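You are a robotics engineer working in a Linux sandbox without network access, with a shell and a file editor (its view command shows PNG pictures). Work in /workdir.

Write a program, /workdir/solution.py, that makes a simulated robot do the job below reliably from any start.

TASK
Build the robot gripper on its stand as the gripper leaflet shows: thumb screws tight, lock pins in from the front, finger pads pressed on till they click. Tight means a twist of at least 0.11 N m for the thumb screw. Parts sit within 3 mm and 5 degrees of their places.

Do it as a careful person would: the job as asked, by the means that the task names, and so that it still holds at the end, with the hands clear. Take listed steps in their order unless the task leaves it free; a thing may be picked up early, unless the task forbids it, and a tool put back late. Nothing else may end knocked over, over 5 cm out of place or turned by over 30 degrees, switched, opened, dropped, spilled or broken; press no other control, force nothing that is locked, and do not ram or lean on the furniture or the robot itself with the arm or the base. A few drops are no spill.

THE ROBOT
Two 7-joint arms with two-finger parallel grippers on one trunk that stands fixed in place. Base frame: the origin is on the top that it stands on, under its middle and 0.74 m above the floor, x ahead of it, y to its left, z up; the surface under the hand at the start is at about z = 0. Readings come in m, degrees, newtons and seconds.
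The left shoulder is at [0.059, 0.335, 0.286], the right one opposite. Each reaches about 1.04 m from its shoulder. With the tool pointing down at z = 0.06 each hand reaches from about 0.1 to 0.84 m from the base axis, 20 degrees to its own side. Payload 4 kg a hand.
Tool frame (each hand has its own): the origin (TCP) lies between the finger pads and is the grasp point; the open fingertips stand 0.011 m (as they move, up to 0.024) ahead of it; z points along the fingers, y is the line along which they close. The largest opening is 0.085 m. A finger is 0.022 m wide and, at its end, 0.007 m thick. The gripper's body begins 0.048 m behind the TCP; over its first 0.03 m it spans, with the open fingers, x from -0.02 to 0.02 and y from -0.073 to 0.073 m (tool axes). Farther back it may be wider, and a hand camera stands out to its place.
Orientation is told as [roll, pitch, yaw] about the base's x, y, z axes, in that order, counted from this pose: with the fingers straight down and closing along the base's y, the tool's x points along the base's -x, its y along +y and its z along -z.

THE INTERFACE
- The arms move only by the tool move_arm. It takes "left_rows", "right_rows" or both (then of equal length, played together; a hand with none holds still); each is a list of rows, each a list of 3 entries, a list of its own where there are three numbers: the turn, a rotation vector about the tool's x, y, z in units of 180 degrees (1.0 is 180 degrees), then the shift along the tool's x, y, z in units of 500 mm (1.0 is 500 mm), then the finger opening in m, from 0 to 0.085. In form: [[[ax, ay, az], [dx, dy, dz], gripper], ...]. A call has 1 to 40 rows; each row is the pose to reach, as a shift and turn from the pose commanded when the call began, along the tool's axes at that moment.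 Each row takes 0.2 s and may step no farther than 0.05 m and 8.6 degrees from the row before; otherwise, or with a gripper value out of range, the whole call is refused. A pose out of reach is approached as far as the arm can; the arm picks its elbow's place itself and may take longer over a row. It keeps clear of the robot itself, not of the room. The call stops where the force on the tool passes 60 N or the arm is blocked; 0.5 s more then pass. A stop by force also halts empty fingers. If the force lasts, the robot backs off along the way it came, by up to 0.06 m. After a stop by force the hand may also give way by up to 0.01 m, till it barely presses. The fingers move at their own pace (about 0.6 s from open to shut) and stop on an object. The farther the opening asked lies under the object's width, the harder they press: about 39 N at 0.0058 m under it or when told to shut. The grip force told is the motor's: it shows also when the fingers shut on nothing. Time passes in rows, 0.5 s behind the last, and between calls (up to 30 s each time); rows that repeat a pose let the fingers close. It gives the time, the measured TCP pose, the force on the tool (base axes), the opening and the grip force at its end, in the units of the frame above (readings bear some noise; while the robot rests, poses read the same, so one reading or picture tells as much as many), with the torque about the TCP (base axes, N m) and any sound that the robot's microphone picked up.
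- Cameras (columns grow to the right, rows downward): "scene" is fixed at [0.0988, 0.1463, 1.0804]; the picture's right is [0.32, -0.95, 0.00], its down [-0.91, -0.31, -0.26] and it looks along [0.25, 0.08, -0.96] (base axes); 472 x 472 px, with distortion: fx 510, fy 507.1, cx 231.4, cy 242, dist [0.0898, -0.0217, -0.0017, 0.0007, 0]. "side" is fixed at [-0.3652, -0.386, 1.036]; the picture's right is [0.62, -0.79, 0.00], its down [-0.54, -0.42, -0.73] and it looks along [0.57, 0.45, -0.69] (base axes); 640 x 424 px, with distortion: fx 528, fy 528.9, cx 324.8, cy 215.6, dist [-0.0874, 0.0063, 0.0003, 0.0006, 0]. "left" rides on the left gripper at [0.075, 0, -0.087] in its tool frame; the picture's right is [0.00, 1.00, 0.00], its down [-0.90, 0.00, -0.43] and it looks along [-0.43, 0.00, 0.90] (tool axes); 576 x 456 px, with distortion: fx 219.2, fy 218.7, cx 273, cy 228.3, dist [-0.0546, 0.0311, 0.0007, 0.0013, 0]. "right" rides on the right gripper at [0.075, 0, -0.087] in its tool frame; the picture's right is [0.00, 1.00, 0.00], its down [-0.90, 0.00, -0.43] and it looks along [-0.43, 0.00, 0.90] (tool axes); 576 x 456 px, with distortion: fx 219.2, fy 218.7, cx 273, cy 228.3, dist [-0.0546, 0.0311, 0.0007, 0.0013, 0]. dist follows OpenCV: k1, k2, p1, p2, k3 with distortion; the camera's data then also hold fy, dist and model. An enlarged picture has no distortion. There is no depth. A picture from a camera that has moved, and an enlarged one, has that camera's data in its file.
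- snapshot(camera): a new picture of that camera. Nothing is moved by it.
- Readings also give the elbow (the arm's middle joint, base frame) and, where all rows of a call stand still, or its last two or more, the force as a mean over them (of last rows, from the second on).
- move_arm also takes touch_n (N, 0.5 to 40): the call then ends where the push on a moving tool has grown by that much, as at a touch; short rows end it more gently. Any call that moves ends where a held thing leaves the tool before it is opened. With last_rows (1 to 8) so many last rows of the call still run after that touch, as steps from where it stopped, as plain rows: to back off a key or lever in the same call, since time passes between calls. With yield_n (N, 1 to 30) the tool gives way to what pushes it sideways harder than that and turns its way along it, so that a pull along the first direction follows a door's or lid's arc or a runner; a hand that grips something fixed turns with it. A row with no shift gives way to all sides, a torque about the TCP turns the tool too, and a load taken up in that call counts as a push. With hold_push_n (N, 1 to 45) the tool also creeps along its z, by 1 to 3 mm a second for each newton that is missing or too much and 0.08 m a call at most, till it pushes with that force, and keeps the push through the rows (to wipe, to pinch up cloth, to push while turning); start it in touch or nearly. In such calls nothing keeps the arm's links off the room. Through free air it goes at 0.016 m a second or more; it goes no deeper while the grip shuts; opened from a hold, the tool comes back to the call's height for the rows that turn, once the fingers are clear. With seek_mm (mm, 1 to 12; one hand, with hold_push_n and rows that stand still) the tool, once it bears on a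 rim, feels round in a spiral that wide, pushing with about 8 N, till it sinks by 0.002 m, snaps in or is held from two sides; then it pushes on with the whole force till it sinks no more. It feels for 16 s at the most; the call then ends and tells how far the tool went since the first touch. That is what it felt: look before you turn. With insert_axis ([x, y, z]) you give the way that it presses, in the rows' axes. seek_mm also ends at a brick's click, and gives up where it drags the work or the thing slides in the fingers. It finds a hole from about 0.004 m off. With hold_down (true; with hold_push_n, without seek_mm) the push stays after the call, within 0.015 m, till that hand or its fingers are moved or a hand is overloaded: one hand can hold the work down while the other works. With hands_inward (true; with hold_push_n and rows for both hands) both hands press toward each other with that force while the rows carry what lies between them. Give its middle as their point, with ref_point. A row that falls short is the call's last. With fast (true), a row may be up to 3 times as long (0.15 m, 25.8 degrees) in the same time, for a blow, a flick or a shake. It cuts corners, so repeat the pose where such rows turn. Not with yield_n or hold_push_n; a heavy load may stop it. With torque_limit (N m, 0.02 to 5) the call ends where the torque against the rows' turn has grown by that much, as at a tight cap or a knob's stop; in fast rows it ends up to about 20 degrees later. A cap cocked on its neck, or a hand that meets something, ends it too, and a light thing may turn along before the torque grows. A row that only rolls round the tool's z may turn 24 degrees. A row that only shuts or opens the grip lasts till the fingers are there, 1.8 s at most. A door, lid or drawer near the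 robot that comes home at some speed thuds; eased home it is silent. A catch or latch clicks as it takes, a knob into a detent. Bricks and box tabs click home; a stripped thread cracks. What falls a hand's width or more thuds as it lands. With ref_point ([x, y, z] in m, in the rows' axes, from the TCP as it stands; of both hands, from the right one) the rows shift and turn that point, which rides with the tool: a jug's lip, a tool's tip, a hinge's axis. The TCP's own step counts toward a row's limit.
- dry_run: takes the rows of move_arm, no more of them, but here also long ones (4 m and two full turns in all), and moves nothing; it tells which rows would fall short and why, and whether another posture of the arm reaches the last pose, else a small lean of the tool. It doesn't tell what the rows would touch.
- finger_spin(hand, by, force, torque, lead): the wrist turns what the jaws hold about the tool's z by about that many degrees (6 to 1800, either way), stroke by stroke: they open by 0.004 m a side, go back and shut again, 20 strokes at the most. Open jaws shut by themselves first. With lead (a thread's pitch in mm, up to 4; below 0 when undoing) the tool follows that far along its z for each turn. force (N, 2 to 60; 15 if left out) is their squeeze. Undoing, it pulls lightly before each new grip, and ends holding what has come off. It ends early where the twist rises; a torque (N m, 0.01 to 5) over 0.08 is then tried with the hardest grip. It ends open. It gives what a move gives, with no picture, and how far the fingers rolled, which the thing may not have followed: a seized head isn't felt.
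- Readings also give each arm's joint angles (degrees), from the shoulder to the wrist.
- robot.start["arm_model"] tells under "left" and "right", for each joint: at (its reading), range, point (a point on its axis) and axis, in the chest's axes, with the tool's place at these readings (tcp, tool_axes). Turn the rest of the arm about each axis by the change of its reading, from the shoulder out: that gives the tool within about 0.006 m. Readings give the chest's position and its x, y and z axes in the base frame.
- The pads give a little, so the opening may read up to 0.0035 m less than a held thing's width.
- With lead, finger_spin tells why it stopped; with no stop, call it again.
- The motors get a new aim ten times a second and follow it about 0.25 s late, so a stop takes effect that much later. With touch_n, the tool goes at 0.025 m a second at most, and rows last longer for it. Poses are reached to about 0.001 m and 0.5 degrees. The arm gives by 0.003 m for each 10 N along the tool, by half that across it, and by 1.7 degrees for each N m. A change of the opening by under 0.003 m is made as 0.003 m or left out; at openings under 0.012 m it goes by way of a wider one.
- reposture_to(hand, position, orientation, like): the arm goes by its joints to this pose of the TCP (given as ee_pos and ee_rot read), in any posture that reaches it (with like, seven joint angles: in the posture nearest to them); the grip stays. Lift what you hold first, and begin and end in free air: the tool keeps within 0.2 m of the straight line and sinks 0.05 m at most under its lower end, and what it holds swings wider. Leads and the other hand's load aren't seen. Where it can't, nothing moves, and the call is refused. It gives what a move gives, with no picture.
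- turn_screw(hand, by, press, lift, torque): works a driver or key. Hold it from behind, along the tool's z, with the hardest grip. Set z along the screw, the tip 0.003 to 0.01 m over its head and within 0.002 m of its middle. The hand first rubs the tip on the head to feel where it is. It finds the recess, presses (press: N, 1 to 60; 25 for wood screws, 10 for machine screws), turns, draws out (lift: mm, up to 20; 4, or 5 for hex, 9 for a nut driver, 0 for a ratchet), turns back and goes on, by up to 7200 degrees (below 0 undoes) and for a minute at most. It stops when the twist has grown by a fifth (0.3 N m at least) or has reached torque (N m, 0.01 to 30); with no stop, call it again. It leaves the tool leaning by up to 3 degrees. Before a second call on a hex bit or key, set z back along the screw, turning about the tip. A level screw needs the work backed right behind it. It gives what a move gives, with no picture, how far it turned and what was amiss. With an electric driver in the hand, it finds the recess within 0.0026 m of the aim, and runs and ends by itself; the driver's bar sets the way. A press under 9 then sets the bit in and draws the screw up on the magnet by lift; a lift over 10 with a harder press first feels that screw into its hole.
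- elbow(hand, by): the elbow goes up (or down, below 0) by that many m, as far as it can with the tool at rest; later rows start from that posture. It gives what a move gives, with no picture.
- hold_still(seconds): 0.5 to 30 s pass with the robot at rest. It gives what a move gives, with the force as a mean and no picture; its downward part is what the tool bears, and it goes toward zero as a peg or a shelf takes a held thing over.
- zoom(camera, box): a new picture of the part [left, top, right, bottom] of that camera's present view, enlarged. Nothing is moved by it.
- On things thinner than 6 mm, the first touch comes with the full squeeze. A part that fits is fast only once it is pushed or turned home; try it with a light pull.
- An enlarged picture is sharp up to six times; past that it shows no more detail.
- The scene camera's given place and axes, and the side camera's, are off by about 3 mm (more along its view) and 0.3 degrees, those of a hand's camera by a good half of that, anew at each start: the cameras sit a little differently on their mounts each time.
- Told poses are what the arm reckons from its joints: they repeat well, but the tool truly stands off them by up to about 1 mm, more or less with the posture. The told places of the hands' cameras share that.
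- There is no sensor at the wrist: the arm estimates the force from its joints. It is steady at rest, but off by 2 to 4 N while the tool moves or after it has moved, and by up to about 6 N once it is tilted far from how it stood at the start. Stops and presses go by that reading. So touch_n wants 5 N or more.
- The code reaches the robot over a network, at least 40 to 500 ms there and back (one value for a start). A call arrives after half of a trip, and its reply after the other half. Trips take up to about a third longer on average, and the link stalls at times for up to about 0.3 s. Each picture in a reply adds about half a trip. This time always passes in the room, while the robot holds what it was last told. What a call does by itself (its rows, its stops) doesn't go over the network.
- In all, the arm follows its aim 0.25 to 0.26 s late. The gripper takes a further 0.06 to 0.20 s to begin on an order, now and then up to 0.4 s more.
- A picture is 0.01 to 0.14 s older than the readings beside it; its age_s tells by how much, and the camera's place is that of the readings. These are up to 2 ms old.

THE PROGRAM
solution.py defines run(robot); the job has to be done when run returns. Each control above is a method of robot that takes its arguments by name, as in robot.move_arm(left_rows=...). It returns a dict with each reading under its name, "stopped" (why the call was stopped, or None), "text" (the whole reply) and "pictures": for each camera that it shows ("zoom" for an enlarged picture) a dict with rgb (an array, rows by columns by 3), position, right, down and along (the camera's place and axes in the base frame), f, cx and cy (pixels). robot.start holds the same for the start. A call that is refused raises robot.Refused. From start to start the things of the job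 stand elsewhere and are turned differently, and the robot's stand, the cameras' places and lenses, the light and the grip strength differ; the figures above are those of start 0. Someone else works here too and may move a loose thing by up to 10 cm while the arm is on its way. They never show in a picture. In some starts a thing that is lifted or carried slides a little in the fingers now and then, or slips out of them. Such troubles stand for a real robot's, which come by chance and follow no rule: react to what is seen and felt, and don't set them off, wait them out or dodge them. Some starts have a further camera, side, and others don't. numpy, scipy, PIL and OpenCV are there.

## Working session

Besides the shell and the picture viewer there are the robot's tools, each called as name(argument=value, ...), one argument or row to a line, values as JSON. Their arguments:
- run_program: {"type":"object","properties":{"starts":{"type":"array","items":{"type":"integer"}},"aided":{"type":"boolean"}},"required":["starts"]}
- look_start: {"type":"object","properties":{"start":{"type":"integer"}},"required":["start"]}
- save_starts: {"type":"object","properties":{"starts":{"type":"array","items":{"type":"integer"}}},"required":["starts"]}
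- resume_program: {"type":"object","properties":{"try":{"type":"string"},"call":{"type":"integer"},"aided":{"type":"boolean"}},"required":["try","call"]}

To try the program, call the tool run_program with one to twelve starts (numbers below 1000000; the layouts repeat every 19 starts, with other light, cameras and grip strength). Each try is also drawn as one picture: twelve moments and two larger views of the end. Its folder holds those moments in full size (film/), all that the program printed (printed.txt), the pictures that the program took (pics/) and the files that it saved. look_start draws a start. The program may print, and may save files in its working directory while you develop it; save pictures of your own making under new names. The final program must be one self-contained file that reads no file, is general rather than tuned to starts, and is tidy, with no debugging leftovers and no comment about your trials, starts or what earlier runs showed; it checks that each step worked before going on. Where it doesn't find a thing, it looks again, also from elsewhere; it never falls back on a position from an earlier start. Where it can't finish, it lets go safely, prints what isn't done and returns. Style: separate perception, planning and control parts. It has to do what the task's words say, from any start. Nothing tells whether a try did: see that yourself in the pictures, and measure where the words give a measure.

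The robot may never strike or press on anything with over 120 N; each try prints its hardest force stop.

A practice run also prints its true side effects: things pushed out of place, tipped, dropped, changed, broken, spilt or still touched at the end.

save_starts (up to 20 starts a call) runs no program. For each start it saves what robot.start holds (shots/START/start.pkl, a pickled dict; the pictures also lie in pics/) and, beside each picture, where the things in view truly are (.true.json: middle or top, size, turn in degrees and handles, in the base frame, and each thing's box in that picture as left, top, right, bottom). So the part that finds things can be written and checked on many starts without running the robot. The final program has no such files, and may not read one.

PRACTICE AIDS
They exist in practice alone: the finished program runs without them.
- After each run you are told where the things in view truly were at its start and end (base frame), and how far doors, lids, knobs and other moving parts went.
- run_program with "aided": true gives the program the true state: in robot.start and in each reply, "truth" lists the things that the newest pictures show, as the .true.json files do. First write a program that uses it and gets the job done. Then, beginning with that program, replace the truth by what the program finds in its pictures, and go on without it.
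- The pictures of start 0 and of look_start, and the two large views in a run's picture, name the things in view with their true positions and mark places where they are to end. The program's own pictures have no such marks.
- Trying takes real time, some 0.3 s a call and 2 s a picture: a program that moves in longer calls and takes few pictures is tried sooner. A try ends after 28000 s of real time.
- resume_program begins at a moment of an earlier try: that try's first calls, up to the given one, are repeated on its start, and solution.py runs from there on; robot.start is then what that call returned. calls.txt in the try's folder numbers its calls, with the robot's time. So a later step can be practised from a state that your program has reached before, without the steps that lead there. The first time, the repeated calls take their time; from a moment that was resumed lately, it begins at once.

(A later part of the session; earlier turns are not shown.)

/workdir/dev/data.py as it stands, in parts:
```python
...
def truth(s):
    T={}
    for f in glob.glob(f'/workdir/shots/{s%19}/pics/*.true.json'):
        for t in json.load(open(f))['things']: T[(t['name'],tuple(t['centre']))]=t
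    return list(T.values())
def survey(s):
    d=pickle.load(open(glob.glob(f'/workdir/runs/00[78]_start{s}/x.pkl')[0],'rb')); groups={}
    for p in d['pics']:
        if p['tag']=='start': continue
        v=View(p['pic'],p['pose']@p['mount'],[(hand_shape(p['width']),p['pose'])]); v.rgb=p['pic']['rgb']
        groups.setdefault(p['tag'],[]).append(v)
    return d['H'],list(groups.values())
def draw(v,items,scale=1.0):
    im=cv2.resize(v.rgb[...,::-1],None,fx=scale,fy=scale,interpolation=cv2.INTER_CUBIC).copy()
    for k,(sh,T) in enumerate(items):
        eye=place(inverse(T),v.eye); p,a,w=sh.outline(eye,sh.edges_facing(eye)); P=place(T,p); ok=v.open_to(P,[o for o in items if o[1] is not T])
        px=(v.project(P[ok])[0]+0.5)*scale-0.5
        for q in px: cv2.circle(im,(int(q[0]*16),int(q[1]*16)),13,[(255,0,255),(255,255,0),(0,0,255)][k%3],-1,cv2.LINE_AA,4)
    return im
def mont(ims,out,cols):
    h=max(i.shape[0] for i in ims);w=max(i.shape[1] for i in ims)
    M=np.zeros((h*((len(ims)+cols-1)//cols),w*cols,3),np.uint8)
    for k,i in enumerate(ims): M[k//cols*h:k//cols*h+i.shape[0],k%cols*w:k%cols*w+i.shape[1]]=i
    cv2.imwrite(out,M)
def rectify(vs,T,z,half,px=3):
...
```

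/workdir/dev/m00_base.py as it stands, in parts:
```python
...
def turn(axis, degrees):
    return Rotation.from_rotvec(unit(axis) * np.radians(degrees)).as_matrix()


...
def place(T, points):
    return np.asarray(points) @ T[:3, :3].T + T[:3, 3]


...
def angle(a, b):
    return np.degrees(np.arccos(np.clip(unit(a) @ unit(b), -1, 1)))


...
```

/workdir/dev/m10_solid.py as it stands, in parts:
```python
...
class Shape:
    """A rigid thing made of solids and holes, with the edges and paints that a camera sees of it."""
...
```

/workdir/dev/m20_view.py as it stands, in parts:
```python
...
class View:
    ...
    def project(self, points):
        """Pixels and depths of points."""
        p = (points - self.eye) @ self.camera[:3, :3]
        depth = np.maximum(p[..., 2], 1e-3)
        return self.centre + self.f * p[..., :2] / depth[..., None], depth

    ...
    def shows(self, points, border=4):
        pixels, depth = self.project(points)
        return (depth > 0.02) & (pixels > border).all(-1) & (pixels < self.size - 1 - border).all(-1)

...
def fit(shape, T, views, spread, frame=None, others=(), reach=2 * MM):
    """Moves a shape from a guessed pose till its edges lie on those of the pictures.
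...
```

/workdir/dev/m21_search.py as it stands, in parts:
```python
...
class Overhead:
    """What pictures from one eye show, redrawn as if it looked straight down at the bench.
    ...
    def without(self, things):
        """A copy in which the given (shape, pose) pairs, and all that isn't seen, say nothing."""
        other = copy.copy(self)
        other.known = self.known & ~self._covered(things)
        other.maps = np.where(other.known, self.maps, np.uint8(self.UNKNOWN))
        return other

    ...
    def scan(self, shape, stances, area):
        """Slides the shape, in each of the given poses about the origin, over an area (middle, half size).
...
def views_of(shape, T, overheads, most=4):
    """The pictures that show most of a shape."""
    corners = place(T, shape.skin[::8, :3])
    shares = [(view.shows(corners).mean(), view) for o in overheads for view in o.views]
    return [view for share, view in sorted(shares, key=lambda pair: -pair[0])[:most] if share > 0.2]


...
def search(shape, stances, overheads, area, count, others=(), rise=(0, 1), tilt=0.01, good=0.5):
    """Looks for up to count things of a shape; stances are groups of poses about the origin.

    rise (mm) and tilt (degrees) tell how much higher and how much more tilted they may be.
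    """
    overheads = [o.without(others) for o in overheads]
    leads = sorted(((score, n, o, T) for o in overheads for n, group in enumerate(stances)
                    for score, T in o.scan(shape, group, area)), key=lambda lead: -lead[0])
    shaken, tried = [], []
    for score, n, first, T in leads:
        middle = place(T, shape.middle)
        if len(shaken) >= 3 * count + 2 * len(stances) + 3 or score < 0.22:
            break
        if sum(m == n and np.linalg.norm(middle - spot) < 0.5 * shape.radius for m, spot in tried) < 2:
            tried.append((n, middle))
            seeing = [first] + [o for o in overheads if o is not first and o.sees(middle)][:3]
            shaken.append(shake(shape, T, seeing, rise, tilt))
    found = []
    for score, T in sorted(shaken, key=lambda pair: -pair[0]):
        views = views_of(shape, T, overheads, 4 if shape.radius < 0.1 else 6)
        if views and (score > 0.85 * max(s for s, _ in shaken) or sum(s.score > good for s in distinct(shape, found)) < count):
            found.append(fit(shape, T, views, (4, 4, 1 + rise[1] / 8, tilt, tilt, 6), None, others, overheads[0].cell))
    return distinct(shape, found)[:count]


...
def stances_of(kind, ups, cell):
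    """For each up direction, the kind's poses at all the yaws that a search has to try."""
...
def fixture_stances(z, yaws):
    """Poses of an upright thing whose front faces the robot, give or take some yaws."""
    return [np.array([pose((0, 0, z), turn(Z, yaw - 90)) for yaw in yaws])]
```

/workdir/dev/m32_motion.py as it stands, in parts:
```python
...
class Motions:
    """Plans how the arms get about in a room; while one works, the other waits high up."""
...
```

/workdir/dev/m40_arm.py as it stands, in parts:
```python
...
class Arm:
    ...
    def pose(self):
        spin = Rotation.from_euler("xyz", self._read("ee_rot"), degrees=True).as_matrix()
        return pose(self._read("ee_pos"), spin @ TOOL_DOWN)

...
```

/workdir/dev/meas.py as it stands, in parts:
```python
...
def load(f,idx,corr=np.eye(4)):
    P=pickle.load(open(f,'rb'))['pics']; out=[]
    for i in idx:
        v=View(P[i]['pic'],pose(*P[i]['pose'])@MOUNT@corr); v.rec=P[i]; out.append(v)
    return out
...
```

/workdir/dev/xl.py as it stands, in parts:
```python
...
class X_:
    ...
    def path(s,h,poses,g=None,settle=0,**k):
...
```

```bash
cd /workdir; sed -i 's/(4, 4, 1 + rise\[1\] \/ 8, tilt, tilt, 6)/(4, 4, rise[1] \/ 8, tilt, tilt, 6)/' dev/m21_search.py
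cat > tmp/s2.py <<'EOF'
import os; os.environ['OPENBLAS_NUM_THREADS']='1'
import sys,time; sys.path.insert(0,'/workdir/dev')
from data import *
clock=time.process_time
NAMES={PINION:'pinion',RACK:'rack',COVER:'cover',SCREW:'screw',FINGER:'gripper finger',PIN:'lock pin',PAD:'pad',SENSOR:'sensor',CAMERA:'camera'}
for s in map(int,sys.argv[1:]):
    H,G=survey(s); tr=truth(s); t=clock()
    area=(H[:2,3]+[0,0.03],np.array([0.35,0.55]))
    if not os.path.exists(f'tmp/fix{s}.pkl'):
        coarse=[Overhead(g,3*MM) for g in G]
        H=fit(HOUSING,H,views_of(HOUSING,H,coarse,8),(2,2,1,0.2,0.2,1)).pose
        B=sorted([x.pose for x in search(BOARD,fixture_stances(0,range(-46,47,2)),coarse,area,2,[(HOUSING,H)])],key=lambda T:T[1,3])
        L=search(LEAFLET,fixture_stances(0,range(-30,31,1)),coarse,(H[:2,3]+[0.3,0],np.array([0.15,0.25])),1,[(HOUSING,H)]+[(BOARD,b) for b in B])[0].pose
        pickle.dump((H,B,L),open(f'tmp/fix{s}.pkl','wb'))
    H,B,L=pickle.load(open(f'tmp/fix{s}.pkl','rb'))
    t=clock(); fine=[Overhead(g,1*MM) for g in G]; print('L',s,'fine',round(clock()-t,1))
    known=[(HOUSING,H),(LEAFLET,L)]+[(Shape(BOARD.pieces[1:]),b) for b in B]+[(CRADLE,B[0])]
    for k in (COVER,PAD,SENSOR,PIN,PINION,SCREW,CAMERA,FINGER,RACK):
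        t=clock(); n=len(k.seats)
        ups=[u for u,_ in k.rests]
        if k is PIN: ups=[X]
        if k in(SENSOR,COVER,PAD,FINGER,RACK): ups=[Z]
        if k is SCREW and not any(u[2]>0.99 for u in ups): ups=[Z]+ups
        f=search(k.shape,stances_of(k,ups,MM),fine,area,n+1,known,rise=(-4,22),tilt=4)
        out=[]
        for x in f:
            c=place(x.pose,k.shape.middle); tt=min([y for y in tr if NAMES[k] in y['name']],key=lambda y:np.linalg.norm(c-y['centre']))
            out.append(f"{x.score:.2f}(e{x.edges:.2f} p{x.paint:.2f}) d={((c-tt['centre'])*1000).round(1)} tilt={angle(x.pose[:3,2],Z):.0f}/{tt['tilt']}")
        print(f'  {k.name:12s} {clock()-t:.1f}s',' | '.join(out),flush=True)
        known+=[(k.shape,x.pose) for x in f[:n] if x.score>0.4]
EOF
python tmp/s2.py 0 4 > tmp/o1.txt 2>&1 & python tmp/s2.py 11 17 > tmp/o2.txt 2>&1; wait; cat tmp/o1.txt tmp/o2.txt | sed 's/np.float64//g;s/array//g'
```

```text
L 0 fine 3.4
  cover        6.6s 0.88(e0.88 p0.98) d=[-1.1  1.  -2. ] tilt=1/0 | 0.11(e0.46 p0.09) d=[143.1 164.3  -8.5] tilt=14/0
  finger pad   2.6s 0.90(e0.90 p0.90) d=[-1.3  0.5  0. ] tilt=0/0 | 0.88(e0.89 p0.84) d=[-0.3 -0.1  1.2] tilt=1/0 | 0.18(e0.34 p0.39) d=[372.6 225.1  -9.7] tilt=18/0
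  sensor       1.7s 0.54(e0.57 p0.79) d=[-72.5 300.1  -2.7] tilt=4/0 | 0.37(e0.37 p0.83) d=[  84.3 -171.3    0.3] tilt=3/0 | 0.35(e0.52 p0.52) d=[ 3.8 -6.8 -3. ] tilt=12/0
  lock pin     1.7s 0.55(e0.55 p0.85) d=[-27.7   0.6  -2. ] tilt=81/91 | 0.53(e0.78 p0.80) d=[ 0.1  3.1 -9.5] tilt=96/91 | 0.52(e0.52 p0.98) d=[-25.5  -6.   -2.1] tilt=82/91
  pinion       5.4s 0.81(e0.81 p0.94) d=[ 0.1 -0.  -0.9] tilt=3/0 | 0.43(e0.43 p0.86) d=[  94.9 -946.8   -2.5] tilt=116/0
  thumb screw  10.2s 0.50(e0.50 p0.98) d=[-157.7   38.3  -19.3] tilt=13/0 | 0.47(e0.47 p0.98) d=[-128.8   34.9  -21.7] tilt=10/0 | 0.46(e0.46 p0.88) d=[ 131.5 -198.7  -10.9] tilt=3/0
  wrist camera 49.8s 0.34(e0.42 p0.67) d=[105.4 572.5  18.3] tilt=91/90 | 0.32(e0.39 p0.67) d=[150.6 346.5   7.6] tilt=101/90
  finger       14.1s 0.79(e0.79 p0.99) d=[-0.7 -0.1 -0.5] tilt=0/0 | 0.77(e0.77 p0.99) d=[-1.2  0.5 -0.4] tilt=0/0 | 0.44(e0.44 p0.99) d=[180.6  22.4   1.3] tilt=2/0
  rack         14.8s 0.78(e0.78 p0.99) d=[-0.8 -0.5  0. ] tilt=22/22 | 0.76(e0.76 p0.98) d=[-0.3 -0.5 -0.7] tilt=0/0 | 0.49(e0.50 p0.82) d=[ 264.8 -117.5   13.9] tilt=15/22
L 4 fine 2.4
  cover        3.7s 0.89(e0.89 p0.95) d=[ 0.8  0.1 -1.5] tilt=0/0
  finger pad   1.0s 0.91(e0.91 p0.87) d=[ 1.3 -0.6 -1.4] tilt=0/0 | 0.88(e0.88 p0.88) d=[ 0.2 -0.3 -0.3] tilt=1/0
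  sensor       1.2s 0.43(e0.44 p0.82) d=[  82.5 -225.9    3.9] tilt=3/0 | 0.36(e0.56 p0.49) d=[ 5.6 -3.6 -1.5] tilt=13/0 | 0.35(e0.48 p0.59) d=[199.1  88.8  -2.1] tilt=3/0
  lock pin     1.6s 0.46(e0.46 p0.93) d=[-26.2  -2.5  -0.8] tilt=83/91 | 0.43(e0.68 p0.66) d=[  2.9   2.7 -12.2] tilt=96/91 | 0.28(e0.47 p0.52) d=[  3.9   5.4 -12.8] tilt=95/91
  pinion       3.4s 0.68(e0.69 p0.84) d=[ 0.  -0.5 -0.8] tilt=1/0 | 0.43(e0.43 p0.86) d=[-222.4 -768.1   -2.5] tilt=116/0
  thumb screw  9.6s 0.80(e0.80 p0.99) d=[ 0.2 -0.  -1.5] tilt=91/90 | 0.43(e0.43 p0.96) d=[ 123.5 -195.8   -9.3] tilt=16/90 | 0.41(e0.41 p0.98) d=[-262.4  -82.1    0.4] tilt=5/0
  wrist camera 41.0s 0.50(e0.50 p0.90) d=[-317.4 -400.3   30.3] tilt=98/98 | 0.50(e0.50 p0.98) d=[-355.1 -408.8    9.8] tilt=177/98
  finger       16.8s 0.78(e0.78 p0.99) d=[-0.4 -0.5 -0.7] tilt=0/0 | 0.76(e0.76 p0.99) d=[-0.1  0.3 -0.8] tilt=0/0 | 0.50(e0.50 p0.98) d=[-289.8  -65.5  -15.4] tilt=4/0
  rack         20.6s 0.80(e0.80 p0.98) d=[ 0.4 -1.2 -0.7] tilt=0/0 | 0.77(e0.77 p0.98) d=[ 1.7 -1.  -1.1] tilt=1/0 | 0.43(e0.60 p0.95) d=[145.3 123.1   1.9] tilt=3/0
L 11 fine 3.3
  cover        4.3s 0.84(e0.84 p0.99) d=[-0.1  0.8 -2.7] tilt=2/0
  finger pad   1.6s 0.88(e0.88 p0.88) d=[-0.6  0.2 -0.2] tilt=1/0 | 0.85(e0.87 p0.83) d=[-1.  -0.4  1.5] tilt=1/0
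  sensor       2.1s 0.68(e0.68 p0.87) d=[ 0.4 -0.6 -3.1] tilt=2/0 | 0.56(e0.60 p0.77) d=[-0.  -2.4 -1.6] tilt=2/0 | 0.46(e0.49 p0.78) d=[137.6 100.4 -10.1] tilt=8/0
  lock pin     2.6s 0.47(e0.47 p0.91) d=[-27.2   2.8  -0.3] tilt=86/91 | 0.46(e0.77 p0.61) d=[  1.1   1.9 -14.9] tilt=86/91 | 0.44(e0.44 p0.96) d=[-25.8  -1.8  -1.8] tilt=83/91
  pinion       6.9s 0.68(e0.68 p0.89) d=[ 0.2 -1.2 -0.7] tilt=1/0 | 0.37(e0.37 p0.96) d=[  36.5 -761.    11.4] tilt=90/0
  thumb screw  9.9s 0.52(e0.57 p0.76) d=[ 130.3 -191.8  -10. ] tilt=8/0 | 0.39(e0.41 p0.81) d=[  2.4   3.8 -10. ] tilt=6/0 | 0.39(e0.39 p0.94) d=[-89.3 214.7 -12.5] tilt=2/0
  wrist camera 46.7s 0.84(e0.84 p0.95) d=[-0.  -0.1  0.3] tilt=89/90 | 0.44(e0.44 p0.93) d=[-227.7   20.7    1.1] tilt=105/90
  finger       18.6s 0.75(e0.75 p0.99) d=[-1.2  0.6  0. ] tilt=1/0 | 0.74(e0.74 p0.99) d=[ 0.5 -0.9 -0.1] tilt=0/0 | 0.39(e0.39 p0.98) d=[-309.1  145.9   -1.1] tilt=4/0
  rack         16.6s 0.76(e0.76 p0.98) d=[-1.3 -0.4  0.9] tilt=2/0 | 0.71(e0.71 p0.98) d=[-1.4 -0.2  1.7] tilt=10/10 | 0.41(e0.41 p0.99) d=[-1.6 21.9 -4.3] tilt=12/10
L 17 fine 2.4
  cover        4.6s 0.89(e0.89 p0.96) d=[-0.1  0.1 -2.1] tilt=0/0
  finger pad   2.0s 0.90(e0.90 p0.92) d=[ 0.4  0.6 -0.5] tilt=0/0 | 0.86(e0.86 p0.93) d=[ 0.8  0.2 -0.5] tilt=0/0
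  sensor       1.8s 0.51(e0.60 p0.71) d=[ 2.  -1.8 -5.4] tilt=4/0 | 0.46(e0.49 p0.79) d=[ 100.2 -170.6    2.1] tilt=2/0 | 0.43(e0.46 p0.77) d=[-96.1 189.7  -7.9] tilt=4/0
  lock pin     2.5s 0.49(e0.49 p0.93) d=[-26.2   4.2  -2.5] tilt=81/91 | 0.43(e0.43 p0.91) d=[-24.8   4.   -1. ] tilt=85/91 | 0.28(e0.41 p0.68) d=[  6.4   6.  -16.2] tilt=94/91
  pinion       5.7s 0.66(e0.66 p0.94) d=[ 0.7  0.5 -0.6] tilt=24/24 | 0.41(e0.41 p0.86) d=[  42.3 -839.9   -6.9] tilt=117/24
  thumb screw  7.9s 0.81(e0.81 p0.97) d=[ 0.4  0.9 -1.6] tilt=2/0 | 0.47(e0.47 p0.96) d=[-318.4 -104.2   -9.6] tilt=92/0 | 0.40(e0.40 p0.92) d=[-179.6    9.6  -17.6] tilt=88/0
  wrist camera 36.6s 0.87(e0.87 p0.86) d=[ 0.1 -0.4 -1.9] tilt=91/90 | 0.31(e0.43 p0.58) d=[266.6  96.8  18.3] tilt=92/90
  finger       13.2s 0.71(e0.71 p0.98) d=[ 1.   1.4 -3.8] tilt=1/0 | 0.69(e0.69 p0.99) d=[-0.5  0.7  0.1] tilt=0/0 | 0.55(e0.55 p0.96) d=[ 25.5 -57.1  -9.3] tilt=4/0
  rack         13.3s 0.82(e0.82 p0.98) d=[1.3 1.2 0. ] tilt=0/0 | 0.73(e0.73 p0.98) d=[0.6 0.2 0.2] tilt=3/0 | 0.39(e0.47 p0.73) d=[ 317.1 -539.5    2. ] tilt=13/0
```

```bash
cd /workdir; cat > tmp/s3.py <<'EOF'
import os; os.environ['OPENBLAS_NUM_THREADS']='1'
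import sys,time; sys.path.insert(0,'/workdir/dev')
from data import *
for k in STEPS: print(k.name,[(u.round(2).tolist(),round(t)) for u,t in k.rests])
ims=[]
for s in map(int,sys.argv[1:]):
    H,G=survey(s); H,B,L=pickle.load(open(f'tmp/fix{s}.pkl','rb')); M=Motions(pickle.load(open(f'shots/{s}/start.pkl','rb')))
    known=[(HOUSING,H),(LEAFLET,L),(M.stand,pose())]+[(Shape(BOARD.pieces[1:]),b) for b in B]+[(CRADLE,B[0])]
    for g in [G[i] for i in (2,5,6)]:
        o=Overhead(g,1*MM).without(known)
        rgb=rectify(g,pose(np.r_[o.low+o.size/2*MM,0],turn(Z,-90)),0,o.size[::-1]/2,1)
        e=np.clip((o.maps[:8].max(0).astype(int)-40)*2.5,0,255); d=o.maps[8+2]
        im=np.stack([d*1.5,e,e*(o.known)],-1).astype(np.uint8)[::-1,::-1]
        ims+=[rgb,im]
mont([cv2.resize(i,None,fx=.6,fy=.6,interpolation=cv2.INTER_AREA) for i in ims],'tmp/a.png',4)
EOF
python tmp/s3.py 0 4
```

```text
pinion [([-0.0, -0.0, 1.0], 57), ([-0.0, -0.0, -1.0], 22), ([0.97, 0.26, -0.0], 10), ([0.86, 0.23, -0.46], 9), ([1.0, -0.0, 0.0], 2)]
rack [([0.0, 0.0, 1.0], 52), ([-0.0, 0.87, -0.49], 23), ([-0.39, -0.0, -0.92], 8), ([-0.0, 1.0, -0.0], 6), ([-0.35, -0.94, 0.0], 6), ([1.0, 0.0, 0.0], 4)]
cover [([0.0, 0.0, 1.0], 85), ([0.0, 0.0, -1.0], 85), ([-0.0, 1.0, -0.0], 5)]
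thumb screw [([0.0, -0.0, 1.0], 7), ([-0.0, 0.0, -1.0], 41), ([0.99, 0.13, 0.0], 7), ([0.95, 0.13, 0.29], 7)]
finger [([-0.0, -0.0, 1.0], 12), ([-0.97, -0.0, 0.23], 41), ([0.89, 0.0, -0.45], 39), ([-0.0, -0.99, -0.13], 23), ([-0.0, 0.99, -0.13], 23)]
lock pin [([0.0, -0.0, 1.0], 2), ([0.0, 0.0, -1.0], 21), ([0.99, 0.13, 0.0], 8)]
finger pad [([0.0, 0.0, 1.0], 32), ([1.0, 0.0, 0.0], 54), ([0.0, 0.0, -1.0], 36), ([-0.0, 1.0, -0.0], 35)]
sensor [([0.0, 0.0, 1.0], 13), ([-0.0, 1.0, -0.0], 50), ([1.0, 0.0, 0.0], 40), ([0.0, -0.0, -1.0], 8)]
wrist camera [([0.0, -1.0, 0.0], 42), ([-0.0, 1.0, -0.0], 39), ([-1.0, 0.0, -0.0], 22), ([0.0, 0.0, -1.0], 22), ([1.0, 0.0, 0.0], 22), ([-0.78, -0.0, 0.63], 15), ([0.78, -0.0, 0.63], 15)]
```

View /workdir/tmp/a.png

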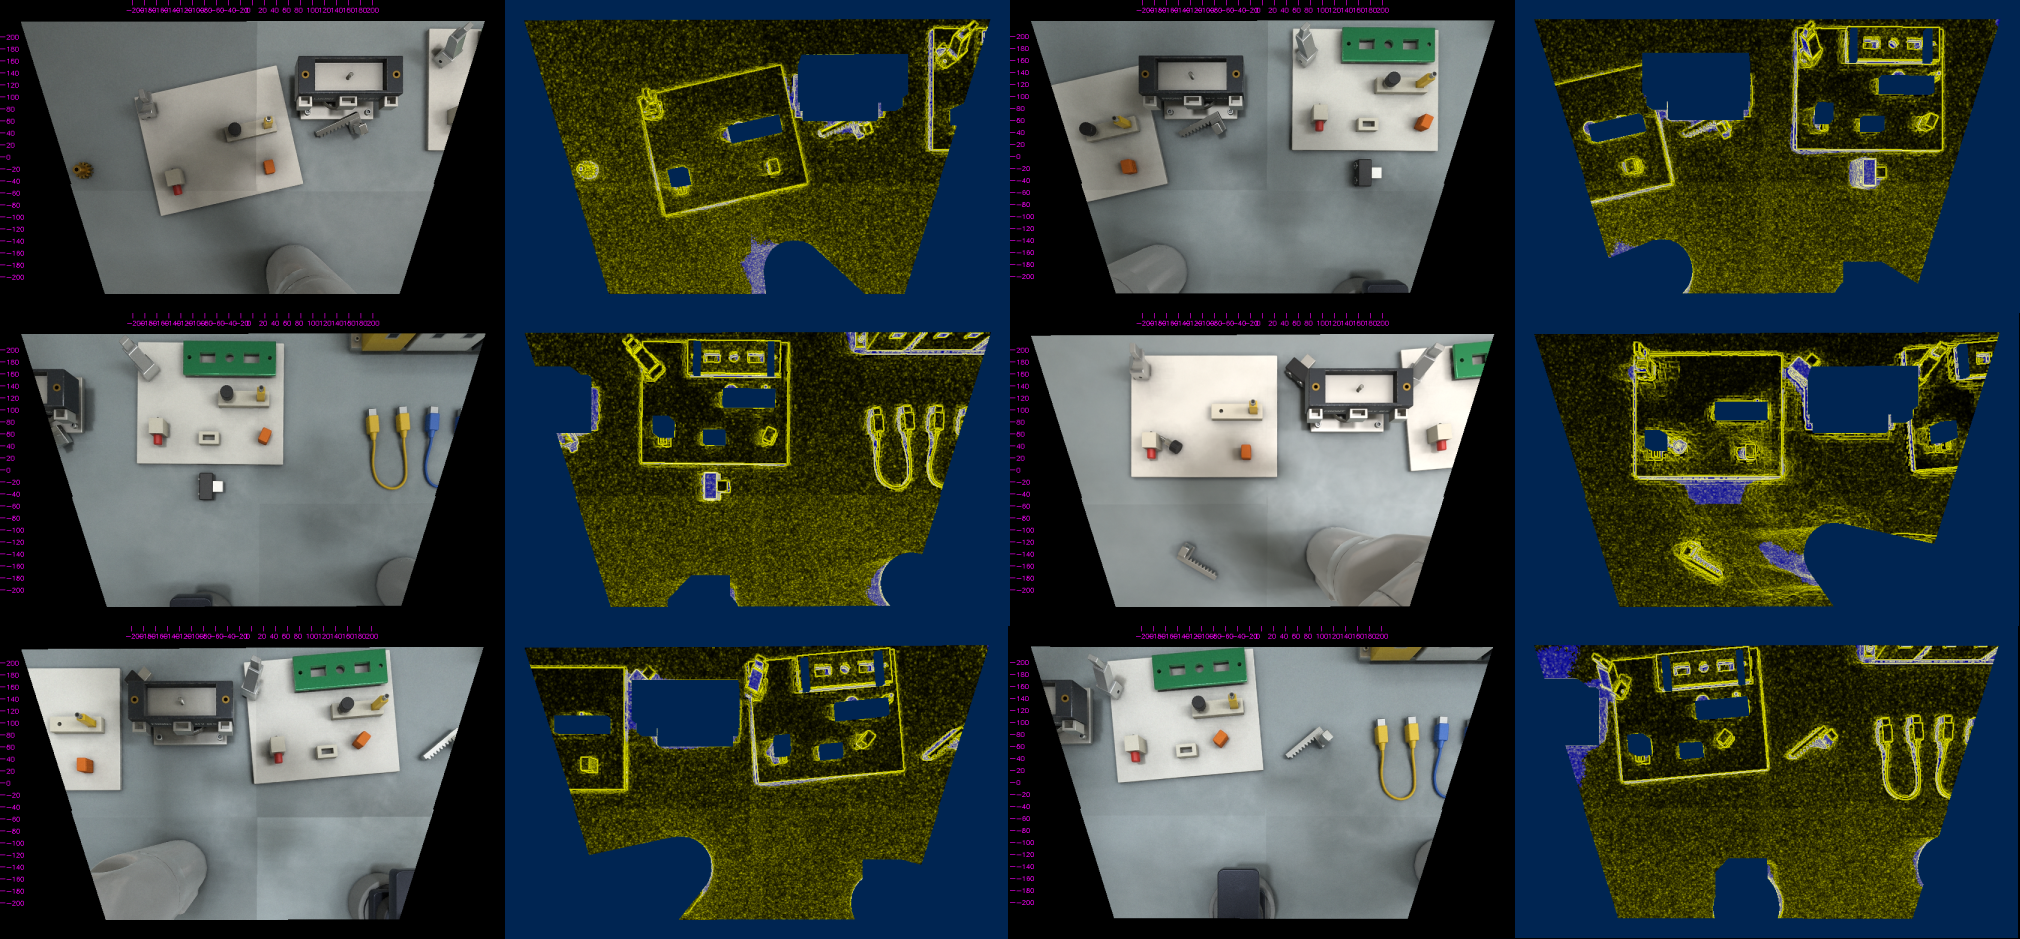

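```bash
cd /workdir; cat > tmp/s4.py <<'EOF'
import os; os.environ['OPENBLAS_NUM_THREADS']='1'
import sys,time; sys.path.insert(0,'/workdir/dev')
from data import *
ims=[]
for s in map(int,sys.argv[1:]):
    H,G=survey(s); H,B,L=pickle.load(open(f'tmp/fix{s}.pkl','rb')); M=Motions(pickle.load(open(f'shots/{s}/start.pkl','rb')))
    known=[(HOUSING,H),(LEAFLET,L),(M.stand,pose())]
    k=CAMERA; c=np.array([t for t in truth(s) if 'camera' in t['name']][0]['centre'])
    os_=[Overhead(g,MM).without(known) for g in G if any(v.shows(c) for v in g)]
    st=stances_of(k,[u for u,_ in k.rests],MM)
    for o in os_:
        print(s,o.eye,[round(max([x[0] for x in o.scan(k.shape,g,(c[:2],np.array([.02,.02])))],default=0),2) for g in st])
    f=search(k.shape,st,os_,(c[:2],np.array([.03,.03])),2,known,rise=(-4,22),tilt=4)
    print([(round(x.score,2),x.edges,x.paint,(place(x.pose,k.shape.middle)-c)*1000,x.pose[2,:3]) for x in f])
    for v in views_of(k.shape,f[0].pose,os_):
        im=draw(v,[(k.shape,f[0].pose)],3); p=(v.project(c)[0]*3).astype(int)
        ims.append(im[max(0,p[1]-180):p[1]+180,max(0,p[0]-180):p[0]+180])
mont(ims,'tmp/a.png',4)
EOF
python tmp/s4.py 0 4 | sed 's/np.float64//g;s/array//g'
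```

```text
0 [0.186 0.159 0.45 ] [0.59, 0.66, 0.48, 0.58, 0.51, 0.39, 0.41]
0 [ 0.186 -0.081  0.451] [0.68, 0.72, 0.45, 0.59, 0.46, 0.41, 0.43]
[((0.81), (0.809371822568513), 0.9795918367346939, ([-1.634,  1.26 , -0.055]), ([-0.035,  0.998,  0.048]))]
4 [0.136 0.69  0.449] [0.49, 0.53, 0.33, 0.43, 0.35, 0.37, 0.3]
4 [0.136 0.45  0.45 ] [0.45, 0.53, 0.36, 0.4, 0.33, 0.29, 0.27]
4 [0.386 0.45  0.449] [0.66, 0.66, 0.51, 0.58, 0.52, 0.47, 0.47]
4 [0.386 0.211 0.45 ] [0.43, 0.57, 0.36, 0.34, 0.37, 0.28, 0.28]
4 [0.137 0.211 0.449] [0.23, 0.26, 0.29, 0.25, 0.26, 0.3, 0.28]
[((0.84), (0.8428204128250593), 0.9775280898876404, ([-0.741,  0.571, -1.865]), ([ 0.137,  0.985, -0.104])), ((0.32), (0.3545443405556466), 0.7419354838709677, ([-31.031,  23.418,   0.351]), ([-0.038, -0.997, -0.074]))]
```

View /workdir/tmp/a.png

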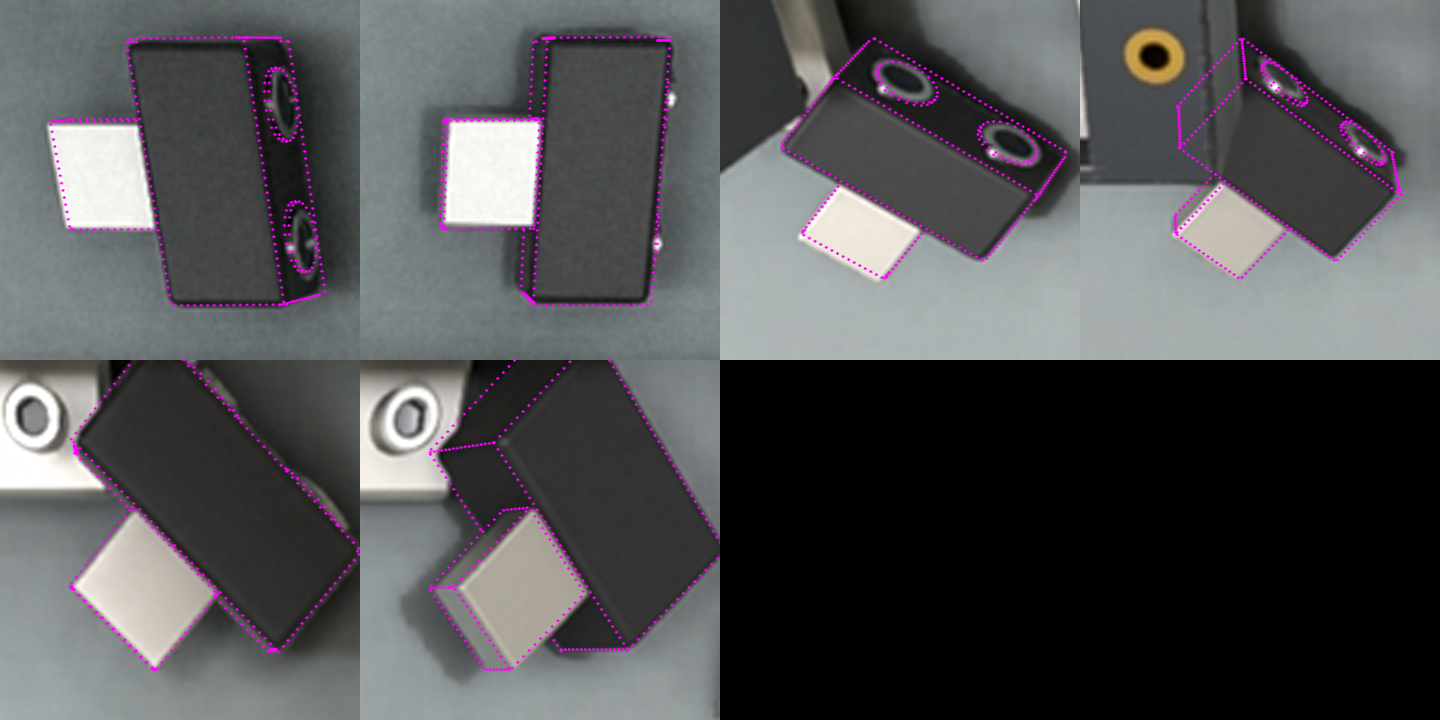

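```bash
cd /workdir; cat > tmp/s5.py <<'EOF'
import os; os.environ['OPENBLAS_NUM_THREADS']='1'
import sys,time; sys.path.insert(0,'/workdir/dev')
from data import *
ims=[]
s=0
H,G=survey(s); H,B,L=pickle.load(open(f'tmp/fix{s}.pkl','rb')); M=Motions(pickle.load(open(f'shots/{s}/start.pkl','rb')))
known=[(HOUSING,H),(LEAFLET,L),(M.stand,pose())]
k=CAMERA; area=(H[:2,3]+[0,0.03],np.array([0.35,0.55]))
st=stances_of(k,[u for u,_ in k.rests],MM)
for g in G:
    o=Overhead(g,MM).without(known)
    f=sorted(o.scan(k.shape,st[1],area),key=lambda x:-x[0])
    print(o.eye,[round(v.grain) for v in g],len(f),[(round(a,2),T[:2,3].round(2)) for a,T in f[:4]])
    e=np.clip((o.maps[:8].max(0).astype(int)-40)*2.5,0,255); d=o.maps[8+2]
    ims.append(np.stack([d*1.5,e,e*(o.known)],-1).astype(np.uint8)[::-1,::-1])
mont([cv2.resize(i,None,fx=.55,fy=.55,interpolation=cv2.INTER_AREA) for i in ims],'tmp/a.png',4)
# contrast on true edges
for s in (0,4,11,17,7):
    H,G=survey(s)
    print(s,[round(v.grain) for g in G for v in g])
EOF
python tmp/s5.py | sed 's/np.float64//g;s/array//g'
```

```text
[0.438 0.64  0.451] [123, 149, 130, 141] 129 [(0.41, ([0.32, 0.56])), (0.4, ([0.31, 0.56])), (0.35, ([0.33, 0.57])), (0.35, ([0.33, 0.56]))]
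[0.188 0.64  0.45 ] [129, 132, 140, 138] 179 [(0.35, ([0.32, 0.55])), (0.35, ([0.35, 0.56])), (0.34, ([0.33, 0.56])), (0.34, ([0.3 , 0.41]))]
[0.188 0.4   0.451] [122, 141, 128, 128] 248 [(0.26, ([0.35, 0.32])), (0.25, ([0.36, 0.32])), (0.25, ([0.3 , 0.42])), (0.25, ([0.34, 0.32]))]
[0.438 0.4   0.451] [159, 170, 120, 149] 301 [(0.31, ([0.38, 0.33])), (0.31, ([0.37, 0.33])), (0.3, ([0.37, 0.33])), (0.29, ([0.39, 0.33]))]
[0.438 0.16  0.45 ] [127, 130, 154, 168] 383 [(0.39, ([0.44, 0.13])), (0.35, ([0.43, 0.13])), (0.34, ([ 0.35, -0.05])), (0.32, ([0.57, 0.15]))]
[0.186 0.159 0.45 ] [114, 128, 113, 137] 350 [(0.66, ([ 0.22, -0.01])), (0.48, ([0.22, 0.01])), (0.35, ([0.22, 0.03])), (0.34, ([ 0.22, -0.02]))]
[ 0.186 -0.081  0.451] [112, 130, 109, 131] 213 [(0.72, ([ 0.22, -0.01])), (0.46, ([0.22, 0.01])), (0.31, ([ 0.23, -0.02])), (0.28, ([0.23, 0.01]))]
[ 0.436 -0.082  0.451] [117, 125, 118, 130] 318 [(0.27, ([ 0.47, -0.23])), (0.26, ([ 0.29, -0.  ])), (0.26, ([0.57, 0.12])), (0.25, ([ 0.35, -0.03]))]
0 [123, 149, 130, 141, 129, 132, 140, 138, 122, 141, 128, 128, 159, 170, 120, 149, 127, 130, 154, 168, 114, 128, 113, 137, 112, 130, 109, 131, 117, 125, 118, 130]
4 [50, 50, 50, 50, 50, 50, 50, 50, 50, 53, 50, 50, 58, 57, 50, 50, 50, 52, 63, 50, 127, 137, 127, 148, 127, 136, 129, 144, 119, 129, 131, 165]
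11 [97, 125, 110, 113, 102, 109, 115, 108, 96, 126, 104, 107, 137, 142, 102, 123, 50, 50, 54, 54, 50, 50, 50, 50, 50, 50, 50, 50, 50, 50, 50, 50]
17 [64, 74, 72, 68, 69, 77, 59, 68, 81, 87, 67, 73, 73, 87, 82, 85, 58, 76, 66, 77, 59, 72, 58, 75, 65, 66, 72, 91]
7 [50, 55, 50, 50, 50, 52, 50, 50, 50, 60, 50, 50, 57, 72, 50, 50, 85, 93, 88, 120, 75, 82, 73, 94, 75, 86, 68, 88, 78, 83, 76, 102]
```

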